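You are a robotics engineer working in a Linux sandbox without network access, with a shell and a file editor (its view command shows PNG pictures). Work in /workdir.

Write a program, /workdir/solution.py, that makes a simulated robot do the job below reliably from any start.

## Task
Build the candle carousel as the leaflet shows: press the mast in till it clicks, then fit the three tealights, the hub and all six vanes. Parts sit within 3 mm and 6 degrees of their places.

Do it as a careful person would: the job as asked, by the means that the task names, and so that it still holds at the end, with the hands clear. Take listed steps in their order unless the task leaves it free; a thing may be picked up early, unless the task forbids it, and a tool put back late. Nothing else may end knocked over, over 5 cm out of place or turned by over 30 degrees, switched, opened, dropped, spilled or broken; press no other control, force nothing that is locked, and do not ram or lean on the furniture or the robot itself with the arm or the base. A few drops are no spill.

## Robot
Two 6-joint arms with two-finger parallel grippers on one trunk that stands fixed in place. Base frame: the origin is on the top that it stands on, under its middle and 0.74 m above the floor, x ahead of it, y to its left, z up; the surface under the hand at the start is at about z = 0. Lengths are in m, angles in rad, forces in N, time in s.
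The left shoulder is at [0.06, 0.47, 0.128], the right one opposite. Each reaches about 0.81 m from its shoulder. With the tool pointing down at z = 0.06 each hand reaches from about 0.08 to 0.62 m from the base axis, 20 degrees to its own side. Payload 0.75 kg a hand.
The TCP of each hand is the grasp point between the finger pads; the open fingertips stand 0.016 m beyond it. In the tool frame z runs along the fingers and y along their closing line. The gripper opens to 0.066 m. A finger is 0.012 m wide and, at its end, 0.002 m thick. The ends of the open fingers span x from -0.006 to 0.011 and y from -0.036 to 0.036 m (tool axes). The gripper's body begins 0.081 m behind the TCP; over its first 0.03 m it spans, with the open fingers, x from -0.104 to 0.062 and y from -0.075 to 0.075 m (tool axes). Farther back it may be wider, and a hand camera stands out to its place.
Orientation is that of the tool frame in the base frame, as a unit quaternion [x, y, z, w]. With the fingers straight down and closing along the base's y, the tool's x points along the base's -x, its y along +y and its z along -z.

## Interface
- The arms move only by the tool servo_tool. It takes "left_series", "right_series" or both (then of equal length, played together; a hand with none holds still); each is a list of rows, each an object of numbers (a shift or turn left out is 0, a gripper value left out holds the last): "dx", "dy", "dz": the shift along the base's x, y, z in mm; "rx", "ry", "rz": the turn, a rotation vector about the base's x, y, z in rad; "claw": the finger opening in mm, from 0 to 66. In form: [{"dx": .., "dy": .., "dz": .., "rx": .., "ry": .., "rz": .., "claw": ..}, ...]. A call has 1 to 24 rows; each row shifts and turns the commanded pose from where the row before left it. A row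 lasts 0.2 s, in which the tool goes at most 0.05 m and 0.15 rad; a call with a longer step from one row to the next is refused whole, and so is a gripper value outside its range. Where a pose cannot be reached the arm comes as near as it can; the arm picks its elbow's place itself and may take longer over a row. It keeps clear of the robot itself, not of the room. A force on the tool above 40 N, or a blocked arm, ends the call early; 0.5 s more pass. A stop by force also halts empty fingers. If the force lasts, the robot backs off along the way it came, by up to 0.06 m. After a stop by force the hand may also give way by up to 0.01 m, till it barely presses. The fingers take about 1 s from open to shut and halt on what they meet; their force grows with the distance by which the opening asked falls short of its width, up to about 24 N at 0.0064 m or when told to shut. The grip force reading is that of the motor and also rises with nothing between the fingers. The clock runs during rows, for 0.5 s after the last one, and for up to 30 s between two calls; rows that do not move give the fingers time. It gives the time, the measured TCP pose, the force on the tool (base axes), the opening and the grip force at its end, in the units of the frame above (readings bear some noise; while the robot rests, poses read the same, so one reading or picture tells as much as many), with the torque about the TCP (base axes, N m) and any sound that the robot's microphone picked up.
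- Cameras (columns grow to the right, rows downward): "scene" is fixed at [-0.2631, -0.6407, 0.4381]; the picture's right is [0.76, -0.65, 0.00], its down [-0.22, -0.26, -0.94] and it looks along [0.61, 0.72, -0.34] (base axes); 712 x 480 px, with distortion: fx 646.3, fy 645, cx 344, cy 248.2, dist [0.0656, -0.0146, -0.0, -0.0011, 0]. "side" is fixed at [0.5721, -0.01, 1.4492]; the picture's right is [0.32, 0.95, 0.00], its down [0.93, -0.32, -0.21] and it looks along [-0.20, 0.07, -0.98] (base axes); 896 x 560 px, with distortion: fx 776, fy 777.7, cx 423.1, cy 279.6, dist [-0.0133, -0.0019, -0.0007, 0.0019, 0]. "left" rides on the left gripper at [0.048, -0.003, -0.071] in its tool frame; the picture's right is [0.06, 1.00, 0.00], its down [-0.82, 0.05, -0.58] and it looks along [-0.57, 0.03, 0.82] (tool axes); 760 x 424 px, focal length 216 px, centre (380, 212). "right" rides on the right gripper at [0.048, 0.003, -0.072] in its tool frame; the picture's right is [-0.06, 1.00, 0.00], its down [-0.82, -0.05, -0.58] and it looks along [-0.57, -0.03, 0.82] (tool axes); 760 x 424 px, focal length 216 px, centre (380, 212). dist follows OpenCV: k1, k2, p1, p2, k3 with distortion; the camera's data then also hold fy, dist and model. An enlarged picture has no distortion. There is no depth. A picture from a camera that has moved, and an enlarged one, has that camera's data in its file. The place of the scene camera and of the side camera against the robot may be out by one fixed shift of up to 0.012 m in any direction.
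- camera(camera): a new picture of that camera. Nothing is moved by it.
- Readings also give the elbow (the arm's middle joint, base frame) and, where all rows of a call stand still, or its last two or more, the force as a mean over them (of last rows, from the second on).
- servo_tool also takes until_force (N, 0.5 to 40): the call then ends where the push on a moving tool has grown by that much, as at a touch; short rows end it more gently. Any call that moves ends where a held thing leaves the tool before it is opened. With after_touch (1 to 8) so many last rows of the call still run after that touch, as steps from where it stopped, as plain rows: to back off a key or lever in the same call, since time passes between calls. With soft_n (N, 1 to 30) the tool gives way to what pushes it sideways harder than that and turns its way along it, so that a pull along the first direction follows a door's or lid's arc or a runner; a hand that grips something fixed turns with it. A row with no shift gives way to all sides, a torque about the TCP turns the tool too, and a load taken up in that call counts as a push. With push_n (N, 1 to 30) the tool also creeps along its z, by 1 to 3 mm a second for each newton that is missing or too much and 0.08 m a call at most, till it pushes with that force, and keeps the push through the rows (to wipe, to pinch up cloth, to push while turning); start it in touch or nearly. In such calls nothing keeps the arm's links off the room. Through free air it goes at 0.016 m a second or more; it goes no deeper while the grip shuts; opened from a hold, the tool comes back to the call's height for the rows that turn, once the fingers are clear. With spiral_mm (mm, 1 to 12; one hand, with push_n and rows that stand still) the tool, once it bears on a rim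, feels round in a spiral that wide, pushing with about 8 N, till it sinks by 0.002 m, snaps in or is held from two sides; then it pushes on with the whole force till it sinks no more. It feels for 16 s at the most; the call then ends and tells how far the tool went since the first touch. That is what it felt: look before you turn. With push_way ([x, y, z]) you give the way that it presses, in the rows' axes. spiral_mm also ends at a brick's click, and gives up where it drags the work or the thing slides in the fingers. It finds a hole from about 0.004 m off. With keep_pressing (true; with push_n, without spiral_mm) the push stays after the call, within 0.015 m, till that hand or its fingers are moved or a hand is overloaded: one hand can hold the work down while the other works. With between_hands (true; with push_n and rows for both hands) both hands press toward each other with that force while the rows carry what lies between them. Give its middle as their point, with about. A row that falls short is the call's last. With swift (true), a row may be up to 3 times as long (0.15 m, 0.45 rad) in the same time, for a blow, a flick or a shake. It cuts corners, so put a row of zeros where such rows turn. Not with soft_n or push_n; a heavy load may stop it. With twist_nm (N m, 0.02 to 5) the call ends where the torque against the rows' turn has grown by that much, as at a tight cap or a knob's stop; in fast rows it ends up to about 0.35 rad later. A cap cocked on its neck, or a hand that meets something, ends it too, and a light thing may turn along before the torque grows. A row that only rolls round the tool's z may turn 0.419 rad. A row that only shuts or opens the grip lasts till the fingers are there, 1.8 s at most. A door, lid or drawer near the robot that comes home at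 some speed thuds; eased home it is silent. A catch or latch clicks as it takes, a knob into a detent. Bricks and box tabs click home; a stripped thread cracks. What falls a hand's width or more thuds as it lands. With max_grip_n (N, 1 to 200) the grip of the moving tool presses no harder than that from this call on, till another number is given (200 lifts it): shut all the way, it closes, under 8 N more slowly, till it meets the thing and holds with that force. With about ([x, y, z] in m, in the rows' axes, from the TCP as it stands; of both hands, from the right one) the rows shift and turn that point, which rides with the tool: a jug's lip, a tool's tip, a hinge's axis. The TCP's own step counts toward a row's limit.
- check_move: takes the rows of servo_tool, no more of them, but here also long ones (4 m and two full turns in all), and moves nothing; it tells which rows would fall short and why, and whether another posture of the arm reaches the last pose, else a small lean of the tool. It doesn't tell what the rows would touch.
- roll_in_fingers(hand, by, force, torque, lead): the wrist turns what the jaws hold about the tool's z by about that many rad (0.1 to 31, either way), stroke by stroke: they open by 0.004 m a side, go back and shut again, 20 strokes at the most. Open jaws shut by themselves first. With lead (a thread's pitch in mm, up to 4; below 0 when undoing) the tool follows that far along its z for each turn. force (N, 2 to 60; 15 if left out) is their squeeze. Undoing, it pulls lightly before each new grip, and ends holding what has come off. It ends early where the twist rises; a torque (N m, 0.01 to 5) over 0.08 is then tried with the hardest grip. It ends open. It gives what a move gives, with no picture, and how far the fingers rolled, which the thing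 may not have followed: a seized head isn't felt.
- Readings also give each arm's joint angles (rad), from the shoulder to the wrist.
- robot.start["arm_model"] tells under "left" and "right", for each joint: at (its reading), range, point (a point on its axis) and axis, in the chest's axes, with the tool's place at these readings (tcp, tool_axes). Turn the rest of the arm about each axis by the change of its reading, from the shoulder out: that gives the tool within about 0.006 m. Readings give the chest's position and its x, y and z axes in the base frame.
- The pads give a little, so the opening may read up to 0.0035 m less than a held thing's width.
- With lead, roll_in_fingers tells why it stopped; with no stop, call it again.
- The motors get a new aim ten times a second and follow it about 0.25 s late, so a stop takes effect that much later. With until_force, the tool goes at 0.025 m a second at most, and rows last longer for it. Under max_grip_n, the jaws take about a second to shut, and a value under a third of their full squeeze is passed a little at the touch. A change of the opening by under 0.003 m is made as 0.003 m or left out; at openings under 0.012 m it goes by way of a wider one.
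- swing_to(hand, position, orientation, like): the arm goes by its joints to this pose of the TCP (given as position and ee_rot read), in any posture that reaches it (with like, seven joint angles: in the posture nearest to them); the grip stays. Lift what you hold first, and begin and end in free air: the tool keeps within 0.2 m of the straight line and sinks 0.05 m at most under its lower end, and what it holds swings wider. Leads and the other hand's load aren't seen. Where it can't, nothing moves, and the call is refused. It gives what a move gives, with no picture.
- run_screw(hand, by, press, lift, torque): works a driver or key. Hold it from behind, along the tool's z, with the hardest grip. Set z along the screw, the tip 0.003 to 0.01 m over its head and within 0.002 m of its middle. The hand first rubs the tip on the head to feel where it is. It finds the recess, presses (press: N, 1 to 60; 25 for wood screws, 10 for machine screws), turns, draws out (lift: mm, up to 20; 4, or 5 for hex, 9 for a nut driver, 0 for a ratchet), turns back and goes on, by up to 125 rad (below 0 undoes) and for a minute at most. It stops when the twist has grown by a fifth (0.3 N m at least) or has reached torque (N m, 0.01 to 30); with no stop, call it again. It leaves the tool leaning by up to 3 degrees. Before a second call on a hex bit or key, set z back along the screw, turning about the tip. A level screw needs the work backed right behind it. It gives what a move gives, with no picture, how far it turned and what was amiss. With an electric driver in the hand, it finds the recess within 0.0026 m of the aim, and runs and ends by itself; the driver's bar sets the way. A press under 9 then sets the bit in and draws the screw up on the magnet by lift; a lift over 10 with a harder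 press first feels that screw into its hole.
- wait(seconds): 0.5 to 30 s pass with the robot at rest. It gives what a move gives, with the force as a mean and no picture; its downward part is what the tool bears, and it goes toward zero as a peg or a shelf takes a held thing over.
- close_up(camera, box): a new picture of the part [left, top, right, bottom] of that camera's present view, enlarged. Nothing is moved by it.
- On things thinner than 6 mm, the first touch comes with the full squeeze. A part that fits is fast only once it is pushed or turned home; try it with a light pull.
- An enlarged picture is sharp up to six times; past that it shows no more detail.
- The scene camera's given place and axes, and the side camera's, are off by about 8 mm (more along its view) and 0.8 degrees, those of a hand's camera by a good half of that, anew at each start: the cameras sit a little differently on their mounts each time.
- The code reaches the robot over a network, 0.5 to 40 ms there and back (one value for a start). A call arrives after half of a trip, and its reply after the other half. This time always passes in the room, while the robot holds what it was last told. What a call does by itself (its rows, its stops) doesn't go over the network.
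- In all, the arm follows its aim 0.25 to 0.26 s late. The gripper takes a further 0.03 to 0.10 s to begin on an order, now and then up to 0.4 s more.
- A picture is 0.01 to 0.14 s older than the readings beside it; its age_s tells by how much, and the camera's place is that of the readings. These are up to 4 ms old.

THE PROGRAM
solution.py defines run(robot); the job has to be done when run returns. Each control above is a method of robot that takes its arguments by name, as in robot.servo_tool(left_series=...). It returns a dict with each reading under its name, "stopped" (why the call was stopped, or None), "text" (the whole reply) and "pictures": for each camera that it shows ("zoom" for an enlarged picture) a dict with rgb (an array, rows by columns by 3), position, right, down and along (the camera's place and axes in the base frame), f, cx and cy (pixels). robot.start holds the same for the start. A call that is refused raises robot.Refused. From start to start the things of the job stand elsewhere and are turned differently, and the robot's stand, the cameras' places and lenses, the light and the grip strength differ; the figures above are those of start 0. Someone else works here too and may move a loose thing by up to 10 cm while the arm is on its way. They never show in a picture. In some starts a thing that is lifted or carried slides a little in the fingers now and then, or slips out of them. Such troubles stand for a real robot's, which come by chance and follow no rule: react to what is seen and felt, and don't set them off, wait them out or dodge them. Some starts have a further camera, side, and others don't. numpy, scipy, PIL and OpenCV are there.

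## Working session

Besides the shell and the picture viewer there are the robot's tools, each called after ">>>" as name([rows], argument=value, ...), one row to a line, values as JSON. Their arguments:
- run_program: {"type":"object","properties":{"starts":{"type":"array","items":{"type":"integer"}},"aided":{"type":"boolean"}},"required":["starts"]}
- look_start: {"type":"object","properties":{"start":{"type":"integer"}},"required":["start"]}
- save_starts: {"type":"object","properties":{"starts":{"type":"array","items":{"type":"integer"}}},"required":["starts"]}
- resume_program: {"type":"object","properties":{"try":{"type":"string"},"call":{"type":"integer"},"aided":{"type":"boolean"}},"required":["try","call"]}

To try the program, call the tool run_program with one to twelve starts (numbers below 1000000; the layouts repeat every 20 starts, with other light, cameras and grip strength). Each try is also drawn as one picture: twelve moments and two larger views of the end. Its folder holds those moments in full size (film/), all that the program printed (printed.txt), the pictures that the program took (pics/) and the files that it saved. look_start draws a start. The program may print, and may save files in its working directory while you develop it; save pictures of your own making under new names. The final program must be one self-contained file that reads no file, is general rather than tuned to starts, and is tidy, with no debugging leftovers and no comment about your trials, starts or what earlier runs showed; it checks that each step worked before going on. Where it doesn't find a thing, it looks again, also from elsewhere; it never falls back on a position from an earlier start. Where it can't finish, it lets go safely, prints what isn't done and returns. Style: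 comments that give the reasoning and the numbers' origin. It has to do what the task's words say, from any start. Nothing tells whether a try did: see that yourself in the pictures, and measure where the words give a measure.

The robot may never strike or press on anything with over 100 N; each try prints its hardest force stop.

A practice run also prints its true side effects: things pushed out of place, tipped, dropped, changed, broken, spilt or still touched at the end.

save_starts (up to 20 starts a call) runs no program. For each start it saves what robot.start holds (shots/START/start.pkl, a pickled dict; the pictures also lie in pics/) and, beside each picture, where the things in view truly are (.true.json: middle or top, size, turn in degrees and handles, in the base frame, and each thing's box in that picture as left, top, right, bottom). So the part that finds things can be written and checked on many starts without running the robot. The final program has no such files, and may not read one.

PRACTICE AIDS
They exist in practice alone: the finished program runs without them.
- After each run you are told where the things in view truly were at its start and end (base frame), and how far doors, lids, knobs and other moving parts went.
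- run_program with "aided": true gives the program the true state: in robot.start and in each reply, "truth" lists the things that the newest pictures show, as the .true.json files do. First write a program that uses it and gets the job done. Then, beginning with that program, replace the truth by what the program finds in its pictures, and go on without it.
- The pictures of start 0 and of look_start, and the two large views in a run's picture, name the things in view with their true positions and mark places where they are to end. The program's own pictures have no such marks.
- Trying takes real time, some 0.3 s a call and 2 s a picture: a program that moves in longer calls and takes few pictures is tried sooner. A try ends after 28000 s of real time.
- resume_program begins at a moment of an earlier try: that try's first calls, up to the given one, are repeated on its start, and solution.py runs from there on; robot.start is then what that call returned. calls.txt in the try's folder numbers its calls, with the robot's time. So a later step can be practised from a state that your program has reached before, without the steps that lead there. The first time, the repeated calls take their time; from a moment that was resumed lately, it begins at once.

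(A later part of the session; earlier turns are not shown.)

```bash
cd /workdir; cat src/j_hands.py
```

```text
# --------------------------------------------------------------------------
# Picking up, handing over and putting in place, each checked by eye
# --------------------------------------------------------------------------

POSTURE_DOUBT = prior(np.array([1, 1, 0.7]) * MM, 0.5 * DEG)    # how far two postures of the calibrated arms disagree
GRIP_DOUBT = prior(np.array([0.8, 0.5, 0.8]) * MM, np.array([1.5, 3, 2.5]) * DEG)     # in the tool's axes
# How a thing may have moved unseen. The fingers fix it across their faces, but it may slide between them.
ANY_WAY = prior(6 * MM, 9 * DEG)
ON_THE_TABLE = prior(np.array([6, 6, 1.5]) * MM, np.array([2, 2, 9]) * DEG)
IN_THE_FINGERS = prior(np.array([6, 1, 6]) * MM, np.array([3, 10, 6]) * DEG)
EMPTY = 0.4 * MM        # shut fingers read less than this; on a petal they read 0.8 mm


class Lost(Trouble):
    """A part is not where it was believed to be."""

    def __init__(self, thing):
        super().__init__("the %s is not where it was" % thing.name)
        self.thing = thing


@contextlib.contextmanager
def trying(reach, thing):
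    """If something goes wrong within, that grasp is avoided from then on."""
    try:
        yield
    except Trouble:
        thing.shunned.add((reach.arm, reach.grasp))
        raise


def expect_at(reach, thing, distance, angle):
    """A grasp was checked for room only where the part was believed to be."""
    if np.any(np.array(apart(reach.tool, thing.pose @ reach.grasp.hold)) > (distance, angle)):
        raise Trouble("the %s has shifted" % thing.name)


def loosened(information, by):
    """A belief after some more doubt has come in."""
    return np.linalg.inv(np.linalg.inv(information + prior(0.005, 0.15)) + np.linalg.inv(by))


def turned_belief(information, R):
    both = np.kron(np.eye(2), R)
    return both @ information @ both.T


def is_home(thing, seat):
    """Within the 3 mm and 6 degrees allowed, less the error of a measurement (and a vane's droop)."""
    distance, angle = pose_change(thing.shape, seat.pose, thing.pose)
    if thing.shape is VANE:
        return distance < 2.2 * MM and angle < 4.5 * DEG
    return distance < 2.7 * MM and angle < 5 * DEG


def offset(thing, seat):
    """Where the end of a part that goes in first is, from where it will be."""
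    return apply(thing.pose, thing.shape.entry) - apply(seat.pose, thing.shape.entry)


def has_entered(thing, seat):
    """Whether a peg or the needle is so far in that the part will stay when it is let go."""
    x, y, z = offset(thing, seat)
    return z < seat.depth - 0.006 and math.hypot(x, y) < 0.005


def in_slot(thing, seat):
    """Whether a vane has its peg at least partly in a slot."""
    distance, angle = pose_change(thing.shape, seat.pose, thing.pose)
    return thing.shape is VANE and distance < PEG_LENGTH * MM and angle < 20 * DEG


def is_missing(view, pose, others):
    """Whether a view shows that there is no vane at a pose: under 30 % of it has its colours (else over 55 %)."""
    petal = np.array([(x, y, 0) for x in range(18, 60, 6) for y in (-6, 0, 6)]) * MM
    points = apply(pose, np.vstack([np.linspace((14, 0, 7), (35, 0, 7), 8) * MM, apply(PETAL, petal)]))
    pixels, depth = view.project(points)
    seen = view.inside(pixels, depth) & view.unhidden(points, others)
    if seen.sum() < 6:
        return False
    # Look 2 mm around each point, as a petal may be seen edge-on.
    around = (0.002 * view.f / depth[seen])[:, None, None] * np.array([(0, 0), (1, 0), (-1, 0), (0, 1), (0, -1)])
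    rgb = view.sample(pixels[seen, None] + around)
    return np.maximum(likeness(PINK, rgb, view.cast), likeness(WOOD, rgb, view.cast)).max(1).mean() < 0.3


class Hands(Cell):
    def __init__(self, robot):
        super().__init__(robot)
        self.planner = Planner(self.scene)

    def close_look(self, arm, thing):
        return self.look(arm, thing.middle, thing.shape.radius + 0.008)

    def refit(self, thing, views, belief, slack=ANY_WAY, riders=()):
        """Fit a thing near where it is believed to be, then with more slack.

        Gives the share of its outline that is found, or 0 if it isn't there.
        """
        movers, things = [thing, *riders], self.scene.things
        expected = [mover.pose for mover in movers]
        best = Fit(), expected, belief
        for reaches, belief in (((3, 2, 1.5, 1), belief), ((10, 7, 4, 2.5, 1.5, 1), loosened(belief, slack))):
            for mover, pose in zip(movers, expected):
                mover.pose = pose
            fit = fit_edges([(view, thing) for view in views], movers, things, reaches, belief)
            if fit.share > best[0].share + 0.1 * (best[0].share > thing.shape.least_share):
                best = fit, [mover.pose for mover in movers], belief
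            if fit.share > 0.8:
                break
        fit, poses, belief = best
        found = fit.share > thing.shape.least_share and fit.count >= 25
        log("refit", thing.name, "share %.2f" % fit.share, fit.count, difference(expected[0], poses[0]) / [MM, MM, MM, DEG, DEG, DEG])
        for mover, pose in zip(movers, poses if found else expected):
            mover.pose = pose
        if found:
            thing.information = fit.information + belief
        keep(self, "view", views, thing)
        return fit.share * found

    def sight(self, arm, thing, slack=ANY_WAY):
        return self.refit(thing, [self.close_look(arm, thing)], loosened(thing.information, POSTURE_DOUBT), slack)

    def sight_held(self, arm, view=None):
        """Measure how the part lies in the fingers."""
        thing, view = arm.held, view or self.close_look(arm, arm.held)
        belief, slack = (turned_belief(doubt, arm.pose[:3, :3]) for doubt in (GRIP_DOUBT, IN_THE_FINGERS))
        for swung in (0, 20, -20, 40, -40) if arm.opening > EMPTY else (0,):
            thing.pose = arm.pose @ shift(*TIP) @ turn(Y, swung * DEG) @ shift(*-TIP) @ arm.grip
            if self.refit(thing, [view], belief, slack):
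                before, arm.grip = arm.grip, inverse(arm.pose) @ thing.pose
                slide = apply(arm.grip, thing.shape.entry) - apply(before, thing.shape.entry)
                arm.unsure |= np.linalg.norm(slide) > 2.5 * MM
                return
        thing.pose = arm.pose @ arm.grip
        raise Lost(thing)

    def show(self, arm):
        """Let the other hand look at a held part from the side.

        A hand's own camera sees little of what it holds, and may misjudge by 3 mm how far off that is.
        """
        thing, arm.unsure = arm.held, False
        goal = self.viewpoint(arm.other, thing, 0.14, (0, 75), [(arm.pose @ arm.calibration.mount)[:3, 3]])
        log("show", goal)
        if goal is not None:
            with contextlib.suppress(Trouble):
                self.travel(arm.other, goal, meeting=True)
                thing.information = turned_belief(IN_THE_FINGERS, arm.pose[:3, :3])
                if self.sight(arm.other, thing) and self.sight(arm, thing):
                    arm.grip = inverse(arm.pose) @ thing.pose
                thing.pose = arm.pose @ arm.grip

    def match_rotor(self, view, spin):
        """Fit the rotor from a trial turn. Gives the share of its slots' and shanks' edges found, and the fitted turn.

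        The hub's rim looks the same at any turn, and the petals wobble too much to count.
        """
        rotor = self.scene.rotor()
        trial = [Thing(t.name, t.shape, about_mast(spin) @ t.pose) for t in rotor]
        things = trial + [t for t in self.scene.things if t not in rotor]
        fit = fit_edges([(view, t) for t in trial], trial, things, (5, 3, 1.5), prior(1 * MM, np.array([1.5, 1.5, 6]) * DEG))
        found = [m["good"][m["in_hole"] if m["thing"] is trial[0] else m["outline"] & (m["colours"] == WOOD)]
                 for m in fit.matches]
        return sum(map(np.sum, found)) / (sum(map(len, found)) + 3), wrapped(yaw(trial[0].pose) - yaw(rotor[0].pose))

    def sight_rotor(self, arm, view=None):
        """Measure the hub on its needle, where it tips by two degrees and spins at a touch. Gives its turn."""
        scene = self.scene
        scene.reseat()
        hub, *vanes = scene.rotor()
        before, view = yaw(hub.pose), view or self.close_look(arm, hub)
        # The right turn finds some 90 % of the edges, a wrong one under 45 %, and one that is
        # off by whole slots up to 85 %. A greater turn has to fit clearly better than a smaller one.
        share, spin = self.match_rotor(view, 0)
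        for trial in (7, -7, 14, -14, 21, -21, 28, -28):
            if share < 0.8:
                share, spin = max((share, spin), self.match_rotor(view, trial * DEG), key=lambda m: m[0] - 0.2 * abs(m[1]))
        # Only a vane that is seen not to be there is a reason to think that it has gone round by whole slots.
        others, spins = [t for t in scene.things if t not in vanes], spin + np.arange(6) * 60 * DEG
        possible = [trial for trial in spins if not any(is_missing(view, about_mast(trial) @ v.pose, others) for v in vanes)]
        if spin not in possible:
            other = max((self.match_rotor(view, trial) for trial in possible), default=(0, 0))
            if other[0] > max(share + 0.1, 0.75):
                share, spin = other
        log("rotor", "%.2f %.0f" % (share, spin / DEG))
        scene.spin_rotor(spin * (share > 0.45))
        belief = prior(1 * MM, 1.5 * DEG)
        if not self.refit(hub, [view], belief, prior(3 * MM, np.array([5, 5, 1]) * DEG), vanes) and share < 0.45:
            raise Lost(hub)
        scene.note_spin()
        return wrapped(yaw(hub.pose) - before)

    def expect_rotor(self, arm, view=None):
        if abs(self.sight_rotor(arm, view)) > 10 * DEG:
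            raise Trouble("the hub has turned")

    def await_rotor(self, arm):
        """Watch the hub till it has come to rest."""
        for count in range(10):
            if count:
                arm.call(self.robot.wait, seconds=1.0)
            if abs(self.sight_rotor(arm)) < (2 if count else 4) * DEG:
                break
        self.scene.reseat()

    def shut(self, arm, width):
        """Close the fingers; tells whether they have met something of this width."""
        arm.send(np.array([arm.command] * 2), 0.0)
        log("shut on", "%.1f of %.1f" % (arm.opening / MM, width / MM), arm.reply[arm.side + "_finger_force"])
        # The pads give by up to 3.5 mm.
        return max(width - 0.0045, EMPTY) < arm.opening < width + 0.003

    def open(self, arm, opening):
        arm.held = None
        arm.send(np.array([arm.command] * 2), opening)

    def let_go(self, arm, opening):
        self.open(arm, opening)
        self.draw_back(arm)

    def draw_back(self, arm):
        """Back out along the fingers. Near the end of the arm's reach, lean a little or stop short."""
        start = arm.pose
        arm.go(start @ shift(z=-0.012), 0.006, rest=0)
        leans = [(0, 0)] + [(angle, azimuth) for angle in (4, 8) for azimuth in range(0, 360, 45)]
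        goals = np.array([start @ shift(*TIP - back * Z) @ turn(heading(azimuth), angle * DEG) @ shift(*-TIP)
                          for back in (HOVER, 0.035, 0.025) for angle, azimuth in leans])
        in_reach = np.abs(arm.angles(goals) - arm.q).max(1) < 0.8
        arm.go(goals[np.argmax(in_reach)], 0.02)

    def reach_in(self, reach, thing):
        """From the hover, bring the open fingers round a part. Tells whether they have got there."""
        arm, tool = reach.arm, thing.pose @ reach.grasp.hold
        arm.go(tool @ shift(z=-0.014), 0.02, within=1 * MM)
        arm.go(tool, 0.006, within=1.3 * MM)
        log("at grasp", (apply(arm.pose, TIP) - apply(tool, TIP)) / MM)
        return arm.miss(tool) < 3 * MM

    def take(self, reach, thing):
        arm = reach.arm
        with trying(reach, thing):
            if not (self.reach_in(reach, thing) and self.shut(arm, reach.grasp.width)):
                self.let_go(arm, reach.opening)
                raise Trouble("the fingers missed the " + thing.name)
        # The closing fingers draw the part to their middle.
        grip = inverse(arm.pose) @ thing.pose
        grip[1, 3] -= apply(grip @ reach.grasp.hold, TIP)[1]
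        arm.held, arm.grip, arm.grasp, arm.unsure = thing, grip, reach.grasp, False
        thing.pose = arm.pose @ grip

    def pick(self, reach, thing):
        arm = reach.arm
        with trying(reach, thing):
            self.travel(arm, reach.hover, reach.opening)
        # A poor fit may mean that from afar a part was taken to lie the wrong way up.
        if self.sight(arm, thing, ON_THE_TABLE) < thing.shape.least_share + 0.13 * (not thing.seen_closely):
            raise Lost(thing)
        expect_at(reach, thing, 0.005, 8 * DEG)
        self.take(reach, thing)
        arm.go(shift(z=0.004) @ arm.pose, 0.004, rest=0)
        arm.go(shift(z=LIFT - 0.004) @ arm.pose, 0.012)
        self.sight_held(arm)

    def hand_over(self, giving, taking):
        giver, taker, thing = giving.arm, taking.arm, giving.arm.held
        self.travel(giver, giving.hover)
        with trying(taking, thing):
            self.travel(taker, taking.hover, taking.opening, meeting=True)
            if not self.sight(taker, thing):
                raise Lost(thing)
        giver.grip = inverse(giver.pose) @ thing.pose
        expect_at(taking, thing, 0.008, 12 * DEG)
        self.take(taking, thing)
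        self.let_go(giver, giving.opening)
        self.sight_held(taker)

    def aim(self, arm, seat):
        """One picture of the held part and its seat: what is off in the calibration then cancels."""
        scene, thing, over, support = self.scene, arm.held, arm.pose, seat.support
        scene.reseat()
        if thing.shape is HUB and support.shape is MAST:
            # The hub hides the needle below it, so draw it aside, away from the camera.
            with contextlib.suppress(Trouble):
                arm.go(shift(*-0.042 * unit(over[:3, 0] * [1, 1, 0]) + 0.005 * Z) @ over, 0.02)
        view = self.look(arm, (apply(seat.pose, thing.shape.entry) + thing.middle) / 2, 0.065)
        self.sight_held(arm, view)
        if arm.unsure and support is not scene.board:
            self.show(arm)
        if support.shape is HUB:
            self.expect_rotor(arm, view)
            # The peg will right the hub; and should it have drawn the hub up, it has to push it down again.
            seen, known = (apply(pose, HUB_TOP * MM * Z) for pose in (support.pose, support.seat.pose))
            support.pose = shift(*np.clip(seen - known, -0.002, 0.002)) @ support.seat.pose
        elif support is not scene.board:
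            # Where it is too much hidden, its known place is good to a millimetre as well.
            self.refit(support, [view], prior(np.array([1, 1, 0.5]) * MM, 0.2 * DEG))

    def lower(self, arm, seat, height, step, within=None):
        """Take the held part to this height over its seat."""
        arm.go(shift(z=height) @ seat.pose @ inverse(arm.grip), step, within, apply(arm.grip, arm.held.shape.entry))
        log("lowered to", "%.0f" % (height / MM), (offset(arm.held, seat) - height * Z) / MM, arm.reply[arm.side + "_contact_force"])

    def enter(self, arm, seat):
        """Get the held part into its seat; if it stays on the rim or slips off it, look and aim again."""
        thing = arm.held
        for _ in range(4):
            self.aim(arm, seat)
            if np.linalg.norm(offset(thing, seat)[:2]) > 0.01:
                self.lower(arm, seat, seat.depth + OVER, 0.02)
            self.lower(arm, seat, seat.depth + 0.003, 0.008, 0.9 * MM)
            # The arm gives about 1 mm per newton, so a part on the rim is pressed with some 6 N only.
            self.lower(arm, seat, max(seat.depth - 0.007, -0.001), 0.003)
            if offset(thing, seat)[2] < max(seat.depth - 0.003, 0.003) and self.push_down(arm, seat):
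                return
            arm.go(shift(z=seat.depth + 0.01 - offset(thing, seat)[2]) @ arm.pose, 0.006)
            arm.unsure = True
        raise Trouble("the %s doesn't go in" % thing.name)

    def push_down(self, arm, seat):
        """Aim below the seat, which presses by as many newtons as millimetres. Tells whether the part is in."""
        # A vane may jam at any height, and the hub tips away under it by a millimetre.
        aims = {VANE: (-0.003, -0.007), HUB: (-0.001, -0.005), MAST: (-0.001,), TEALIGHT: ()}[arm.held.shape]
        for height in aims if seat.depth else ():
            with contextlib.suppress(Trouble):
                self.lower(arm, seat, height, 0.003)
            if not has_entered(arm.held, seat):
                return False
            if offset(arm.held, seat)[2] < 0.001:
                break
        if arm.held.shape not in (VANE, HUB) or not seat.depth:
            return True
        # The readings would be the same if the part had given way between the fingers; and it would fall far.
        try:
            self.sight_held(arm)
        except Lost:
            return offset(arm.held, seat)[2] < 0.003
        log("held in seat", offset(arm.held, seat) / MM)
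        return has_entered(arm.held, seat)

    def press_home(self, arm):
        """Push the mast down till its catch is heard; such a push fit takes 30 N at the most."""
        for force in (18, 24, 30):
            if not arm.snapped:
                arm.call(self.robot.servo_tool, **{arm.side + "_series": [{}] * 7}, push_n=force, push_way=[0, 0, -1])
        arm.anchor()

    def place(self, reach):
        """Put the held part in its seat and open the fingers."""
        arm, seat, thing = reach.arm, reach.seat, reach.arm.held
        self.travel(arm, reach.hover)
        arm.snapped = False
        self.enter(arm, seat)
        if thing.shape is MAST:
            # It may have clicked even if the push breaks off, and must not be pulled at then.
            with contextlib.suppress(Trouble):
                self.press_home(arm)
        self.open(arm, reach.opening)
        thing.pose, thing.shunned = seat.pose, set()

    def press_again(self, vane):
        """Push a vane on into its slot; pulling it out would lift the hub off with it. Gives the arm."""
        grasps = [g for g in grasps_of("vane") if g.seats]
        reach = min((r for arm in self.arms for r in self.planner.picks(arm, vane, grasps, 1)),
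                    key=lambda r: r.cost, default=None)
        if not reach:
            raise Trouble("a vane that stands too high is out of reach")
        arm, local = reach.arm, inverse(vane.seat.pose) @ vane.pose
        self.travel(arm, reach.hover, reach.opening)
        self.expect_rotor(arm)
        vane.pose = vane.seat.pose @ local
        self.sight(arm, vane)
        self.take(reach, vane)
        with contextlib.suppress(Trouble):
            self.lower(arm, vane.seat, -0.007, 0.003)
        self.let_go(arm, reach.opening)
        return arm

    def second_look(self, arm, thing, views):
        """Add a close view of a thing from another side."""
        for arm in (arm, arm.other):
            goal = self.viewpoint(arm, thing, 0.07, unlike=[view.pose[:3, 3] for view in views])
            if goal is not None and not arm.held:
                with contextlib.suppress(Trouble):
                    self.travel(arm, goal)
                    return views.append(self.seat_look(arm, thing))

    def seat_look(self, arm, thing):
        """A close view of a seated part; of a vane, together with the hub."""
        if thing.shape is VANE:
            return self.look(arm, apply(thing.pose, 0.02 * X), 0.075)
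        return self.close_look(arm, thing)

    def sits(self, arm, thing):
        """Whether a part is home in its seat. Raises Lost if it is gone."""
        views = [self.seat_look(arm, thing)]
        for again in (False, True):
            self.scene.reseat()
            if again:
                self.second_look(arm, thing, views)
            if thing.shape is VANE:     # it is judged against the hub as the same picture shows it
                views = views[-1:]
                self.sight_rotor(views[0].arm, views[0])
            found = self.refit(thing, views, prior(np.array([0.8, 0.8, 1.5]) * MM, 2 * DEG))
            log("off seat", thing.name, np.array(pose_change(thing.shape, thing.seat.pose, thing.pose)) / [MM, DEG], difference(thing.seat.pose, thing.pose) / [MM, MM, MM, DEG, DEG, DEG])
            if found and is_home(thing, thing.seat):
                return True
        if not found:
            raise Lost(thing)
        return False

    def drag_rotor(self, arm, angle):
        """With the open fingers round a seated vane, turn the hub. Caged so, it neither jams nor runs on."""
        path, done = self.planner.drag(arm, arm.pose, angle)
        log("drag", angle / DEG, done / DEG)
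        if len(path):
            for q in path[[len(path) // 2, -1]]:
                if ball_gap(*arm_balls(arm, q), *arm_balls(arm.other, arm.other.q)) < ARMS_APART:
                    self.park(arm.other, make_way=False)
            arm.follow(path, rest=2)
            self.scene.spin_rotor(done)

    def turn_rotor(self, arms, angle):
        reach = self.planner.crank(arms, angle)
        if not reach:
            raise Trouble("the hub can't be turned")
        arm = reach.arm
        if arm.other.held:
            self.park(arm.other)
        self.travel(arm, reach.hover, reach.opening)
        self.expect_rotor(arm)
        if self.reach_in(reach, reach.vane):
            self.drag_rotor(arm, angle)
        self.draw_back(arm)
        self.await_rotor(arm)
```

```bash
cd /workdir; cat src/k_job.py
```

```text
# --------------------------------------------------------------------------
# The job: the leaflet's steps in their order, and what to do when one fails
# --------------------------------------------------------------------------

KIT = {"mast": 1, "tealight": 3, "hub": 1, "vane": 6}     # in the leaflet's order
TRIES_A_PART = 6


class Job(Hands):
    def __init__(self, robot):
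        super().__init__(robot)
        self.leads = []             # places where a part has gone missing
        self.rotor_in_doubt = False
        self.vain_searches = collections.Counter()
        self.inspected = set()      # kinds of parts that have been seen complete

    def facing(self, arm):
        """The direction from the mast to an arm's shoulder."""
        x, y = (arm.calibration.base - BASE_POSE)[:2, 3]
        return math.atan2(y, x)

    def free_seats(self, name):
        scene = self.scene
        if name == "mast":
            local = shift(z=(BASE_HEIGHT - SOCKET_DEPTH) * MM)
            return [Seat(scene.base, local @ turn(Z, k * 30 * DEG), SOCKET_DEPTH * MM) for k in range(12)]
        if name == "hub":
            # At best with a slot 30 degrees to either side of the left arm, which fits most vanes.
            local = shift(z=(MAST_LENGTH - NEEDLE_LENGTH) * MM) @ turn(Z, self.facing(self.left) + 30 * DEG)
            return [Seat(scene.seated("mast")[0], local @ turn(Z, k * 20 * DEG), NEEDLE_LENGTH * MM, 0.2 * (k % 3 > 0))
                    for k in range(18)]
        support, places, depth = ((scene.base, POCKETS, POCKET_DEPTH) if name == "tealight"
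                                  else (scene.seated("hub")[0], SLOTS, PEG_LENGTH))
        seats = [Seat(support, local, depth * MM) for local in places
                 if not any(np.allclose(local, part.seat.local) for part in scene.seated(name))]
        if name == "vane" and scene.seated(name):
            # An arm reaches the slots within some 40 degrees of its own side; others have to be brought there.
            for direction in [self.facing(arm) + aside * DEG for arm in self.arms for aside in (-25, 0, 25)]:
                spin, seat = min(((wrapped(direction - yaw(s.pose)), s) for s in seats if not s.spin),
                                 key=lambda entry: abs(entry[0]))
                if abs(spin) > 15 * DEG:
                    seats.append(Seat(support, seat.local, seat.depth, 0.6 + 0.3 * abs(spin), spin))
        return seats

    def missing(self):
        return {name: count - sum(part.name == name for part in self.scene.parts) for name, count in KIT.items()}

    def take_stock(self, views, **region):
        """Add the missing parts that some views show. Gives places where others may be."""
        found, hints = find_parts(views, self.scene, self.missing(), list(self.scene.parts), **region)
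        self.scene.parts += found
        for part in found:
            part.seen_closely = bool(region)
        # A part that was lost sight of may be in its place after all.
        for name, support in (("tealight", None), ("hub", "mast"), ("vane", "hub")):
            for part in found:
                if part.name == name and (not support or self.scene.seated(support)):
                    part.seat = next((seat for seat in self.free_seats(name)
                                      if not seat.spin and (is_home(part, seat) or in_slot(part, seat))), None)
                    if part.seat and name == "hub":
                        self.scene.note_spin()
        log("found", [(t.name, t.middle / MM) for t in found], "hints", hints)
        return hints

    def look_around(self, place):
        """Look for missing parts round a place, from up to four sides."""
        marker, views = Thing("place", VANE, shift(*place - VANE.centre)), []
        arms = sorted((arm for arm in self.arms if not arm.held), key=lambda arm: np.linalg.norm(arm.pose[:3, 3] - place))
        # Beside the mast, a part may also have stayed on the rotor.
        top = 0.22 if self.scene.seated("mast") and np.linalg.norm(place[:2]) < 0.15 else 0.075
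        for back in (0.13, 0.1, 0.16, 0.1):
            for arm in arms:
                goal = self.viewpoint(arm, marker, back, unlike=[view.pose[:3, 3] for view in views])
                if goal is not None:
                    with contextlib.suppress(Trouble):
                        self.travel(arm, goal, WIDE_OPEN)
                        views.append(self.look(arm))
                        break
            if len(views) >= 2:
                self.drop_absent(views)
                self.take_stock(views, low=place[:2] - 0.17, high=np.r_[place[:2] + 0.17, top])
                if not any(self.missing().values()):
                    break

    def drop_absent(self, views):
        """Forget the loose parts that should show well in some views and don't."""
        for part in self.scene.loose():
            trial, others = copy.copy(part), [t for t in self.scene.things if t is not part]
            near = [view for view in views if np.linalg.norm(view.pose[:3, 3] - part.middle) < 0.33]
            fit = fit_edges([(view, trial) for view in near], [trial], others, (3, 2, 1.5), prior(1.5 * MM, 2 * DEG))
            if fit.count > 120 and fit.share < 0.8 * part.shape.least_share:
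                log("absent", part.name, part.middle / MM, fit.share, fit.count)
                self.scene.parts.remove(part)

    def search(self, name):
        """Look over the whole table from new places, and then closely wherever it shows a trace of a missing part."""
        self.vain_searches[name] += 1
        postures = SURVEY + self.scene.rng.uniform(-1, 1, np.shape(SURVEY)) * [0.03, 0.03, 0.01, 15, 5, 5]
        views = [view for arm in self.arms for view in self.sweep(arm, postures)]
        self.drop_absent(views)
        self.follow_up(self.take_stock(views))
        self.vain_searches[name] -= bool(self.scene.loose(name))

    def seek_rotor(self):
        """Look for the hub on its needle from several sides, before believing that it has come off."""
        self.rotor_in_doubt = False
        hub, eyes = self.scene.rotor()[0], []
        for arm in 3 * [arm for arm in self.arms if not arm.held]:
            goal = self.viewpoint(arm, hub, 0.11, unlike=eyes)
            if goal is not None:
                with contextlib.suppress(Trouble):
                    self.travel(arm, goal)
                    eyes.append((arm.pose @ arm.calibration.mount)[:3, 3])
                    return self.await_rotor(arm)
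        if eyes:
            self.write_off(hub)

    def follow_up(self, hints):
        for place in hints:
            if any(self.missing().values()) and all(np.linalg.norm(place - p.middle) > 0.03 for p in self.scene.parts):
                self.look_around(place)

    def choose(self, name):
        """The loose part of a kind to go next, and the plan for it.

        Those on top go first, then those near the mast, which the petals would later be in the way of.
        """
        def covered(part):
            points = apply(part.pose, part.shape.skin(4)[0]) + 0.008 * Z
            return any(other.shape.distance(apply(inverse(other.pose), points)).min() < 0
                       for other in self.scene.loose() if other is not part)

        seats = self.free_seats(name)
        parts = sorted(self.scene.loose(name), key=lambda p: covered(p) + 0.1 * len(p.shunned) + np.linalg.norm(p.middle[:2]))
        for hemmed_in, part in itertools.product((False, True), parts):
            part.hemmed_in = hemmed_in
            pair = self.planner.plan(part, seats)
            if pair:
                log("PLAN", name, part.middle / MM, describe(pair))
                return part, pair
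        # Perhaps it only seems so, and a closer look shows it to lie otherwise.
        raise Lost(min(self.scene.loose(name), key=lambda p: np.linalg.det(p.information)))

    def fetch(self, name):
        for _ in range(4):
            part, pair = self.choose(name)
            if not pair.placing.seat.spin:
                break
            self.turn_rotor(self.arms, pair.placing.seat.spin)
        self.pick(pair.pick, part)
        return pair.pick.arm

    def deliver(self, arm):
        """Bring the held part to its seat, or to a place from which that can be done."""
        part = arm.held
        for _ in range(6):
            holding = Reach(arm, Grasp(inverse(arm.grip), arm.grasp.width, seats=arm.grasp.seats), None, None, 0)
            pair = self.planner.plan(part, self.free_seats(part.name), holding)
            log("DELIVER", part.name, pair and describe(pair))
            if not pair:
                break
            if pair.meeting:
                self.hand_over(*pair.meeting)
                arm = arm.other
            elif pair.placing.seat.spin:
                self.turn_rotor([arm.other], pair.placing.seat.spin)
            else:
                self.place(pair.placing)
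                return self.release(arm, part, pair.placing.seat)
        self.lay_down(arm)

    def release(self, arm, part, seat):
        """Draw back from a placed part, and count it as done only if it is seen to sit."""
        scene = self.scene
        part.information = prior(1.5 * MM, np.array([0.5, 0.5, 3]) * DEG)
        if seat.support is not scene.board and (part.shape is not MAST or arm.snapped):
            part.seat = self.free_seats("mast")[0] if part.shape is MAST else seat
        self.draw_back(arm)
        if part in scene.rotor():
            self.await_rotor(arm)
        if part.seat and part.shape is MAST:
            # Once it has clicked it is locked, and must not be pulled at whatever the picture says.
            with contextlib.suppress(Lost):
                part.doubtful = not self.sits(arm, part)
        elif part.seat:
            self.check(arm, part)
        scene.reseat()

    def check(self, arm, part):
        """See to it that a seated part is home, or else no longer counts as seated."""
        for presses_left in (2, 1, 0):
            part.doubtful = not self.sits(arm, part)
            if part.doubtful and not in_slot(part, part.seat):
                part.seat = None
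                raise Trouble("the %s doesn't sit in its place" % part.name)
            if not (part.doubtful and presses_left):
                return
            with contextlib.suppress(Trouble):
                arm = self.press_again(part)

    def inspect(self, name):
        """Look over all the parts of a kind once more: fitting one may have disturbed another."""
        for part in self.scene.seated(name):
            self.check(self.watcher(part), part)
            self.scene.reseat()
        self.inspected.add(name)

    def watcher(self, part):
        """An arm whose camera has a part in view; one is brought there if need be."""
        arms = sorted(self.arms, key=lambda arm: np.linalg.norm(arm.pose[:3, 3] - part.middle))
        for arm in arms:
            if self.in_view(arm, part):
                return arm
        for arm in arms:
            goal = self.viewpoint(arm, part, 0.1)
            if goal is not None:
                self.travel(arm, goal, WIDE_OPEN)
                return arm
        raise Trouble("the %s can't be looked at" % part.name)

    def lay_down(self, arm):
        """Set the held part down on a free spot of the board, however it lies in the fingers."""
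        part, scene = arm.held, self.scene
        others = cKDTree(np.vstack([apply(t.pose, t.shape.skin(6)[0])[:, :2] for t in scene.standing()]))
        options = []
        for x, y, spin, lean in itertools.product((-0.12, -0.06, 0, 0.06), np.arange(-0.36, 0.37, 0.04),
                                                  range(0, 360, 45), (0, 30)):
            tool = frame(rot(spin * DEG * Z) @ DOWN @ rot(lean * DEG * Y), (x, y, 0))
            points = apply(tool, np.vstack([apply(arm.grip, part.shape.outposts()), TIP]))
            # Room all round lets it be picked up again; the lower it can be let go, the better.
            room = min(others.query(points[:, :2])[0].min(), (BOARD_HALF - np.abs(points[:, :2])).min() + 0.01,
                       np.linalg.norm(points[:, :2] - BASE_POSE[:2, 3], axis=1).min() - BASE_RADIUS * MM)
            tool[2, 3] = BOARD_TOP + 0.002 - points[:, 2].min()
            options.append((np.ptp(points[:, 2]) - 2 * min(room, 0.03) + 0.02 * abs(y), tool))
        for _, tool in sorted(options, key=lambda option: option[0]):
            q = arm.angles(np.array([shift(z=0.08) @ tool, tool, tool @ shift(z=-HOVER)]), 1)
            if (np.abs(q - q[1]).max() < 0.8 and scene.arm_gap(arm, q[:1], other=False)[0] > ROUTE_MARGIN
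                    and scene.hand_gap(tool, WIDE_OPEN, scene.standing()) > 0):
                break
        else:
            raise Trouble("there is no room to lay the %s down" % part.name)
        self.travel(arm, q[0])
        # Go down by steps, as the part may hang lower than it is believed to.
        for height in np.linspace(0.07, 0, 8):
            arm.go(shift(z=height) @ tool, 0.005)
            if arm.pose[2, 3] > tool[2, 3] + height + 0.004:
                break
        self.let_go(arm, min(arm.opening + 0.025, WIDE_OPEN))
        self.write_off(part)

    def write_off(self, part):
        """Forget where a part is, and note where to look for it."""
        scene = self.scene
        for thing in scene.rotor() if part.shape is HUB and part.seat else [part]:
            scene.parts.remove(thing)
        self.leads.append(np.r_[part.middle[:2], 0.025])

    def get_clear(self):
        """After a step has broken off, take the hands straight out of any tight place."""
        for arm in sorted(self.arms, key=lambda arm: bool(arm.held)):
            if self.scene.arm_gap(arm, arm.q[None])[0] < 0:
                with contextlib.suppress(Trouble):
                    if not arm.held:
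                        self.let_go(arm, min(arm.opening + 0.004, WIDE_OPEN))
                    elif self.scene.arm_gap(arm, arm.q[None], other=False)[0] < 0:
                        arm.go(shift(z=0.02) @ arm.pose, 0.006)

    def resume(self, arm):
        """Go on with the part that a hand should hold; it may have slid, or slipped out."""
        part = arm.held
        try:
            self.sight_held(arm)
        except Lost:
            if arm.opening > EMPTY:
                return self.lay_down(arm)
            self.open(arm, 0.03)
            self.inspected.clear()      # it may have fallen on what was finished
            return self.write_off(part)
        # After several setbacks with one hold, it is better to begin anew.
        if self.planner.setbacks % 5 == 4:
            return self.lay_down(arm)
        self.deliver(arm)

    def advance(self, name):
        """Do what comes next toward having all parts of a kind in place."""
        holder = next((arm for arm in self.arms if arm.held), None)
        if self.rotor_in_doubt:
            self.seek_rotor()
        elif holder:
            self.resume(holder)
        elif self.leads:
            self.look_around(self.leads.pop())
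        elif len(self.scene.seated(name)) == KIT[name]:
            self.inspect(name)
        elif self.scene.loose(name):
            self.deliver(self.fetch(name))
        else:
            self.search(name)

    def next_step(self, tries):
        for name, count in KIT.items():
            complete = len(self.scene.seated(name)) == count
            if not complete or (count > 1 and name not in self.inspected):
                if tries[name] < TRIES_A_PART * count + 8 and self.vain_searches[name] < 3:
                    return name
                if not complete and name != "tealight":     # the other parts don't rest on these
                    break
        return None

    def assemble(self):
        tries = collections.Counter()
        while name := self.next_step(tries):
            tries[name] += 1
            fitted = len(self.scene.seated(name))
            try:
                self.advance(name)
                if len(self.scene.seated(name)) > fitted:
                    self.planner.setbacks = 0
            except (Trouble, ValueError, ArithmeticError) as trouble:   # the last two: a degenerate fit
                log("TROUBLE", traceback.format_exc(limit=-3))
                self.planner.setbacks += 1
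                lost = trouble.thing if isinstance(trouble, Lost) else None
                if lost in self.scene.seated("hub"):
                    self.rotor_in_doubt = True
                elif lost in self.scene.standing():
                    self.write_off(lost)
                self.get_clear()
            keep(self, "%s%d" % (name, len(self.scene.seated(name))))

    def build(self):
        self.follow_up(self.take_stock(self.survey()))
        keep(self, "survey")
        self.assemble()

    def finish(self):
        """Leave the hands empty and clear of the work, and say what is not done."""
        for arm in self.arms:
            with contextlib.suppress(Trouble):
                if arm.held:
                    self.lay_down(arm)
        for arm in self.arms:
            with contextlib.suppress(Trouble):
                self.park(arm)
        for name, count in KIT.items():
            seated = self.scene.seated(name)
            if len(seated) < count:
                print("Not done: %d of %d %s(s) not fitted." % (count - len(seated), count, name))
            if any(part.doubtful for part in seated):
                print("Not sure: a %s may not be quite home." % name)


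def run(robot):
    job = Job(robot)
    try:
        job.build()
    except Trouble as trouble:
        print("Stopped early:", trouble)
    job.finish()
```

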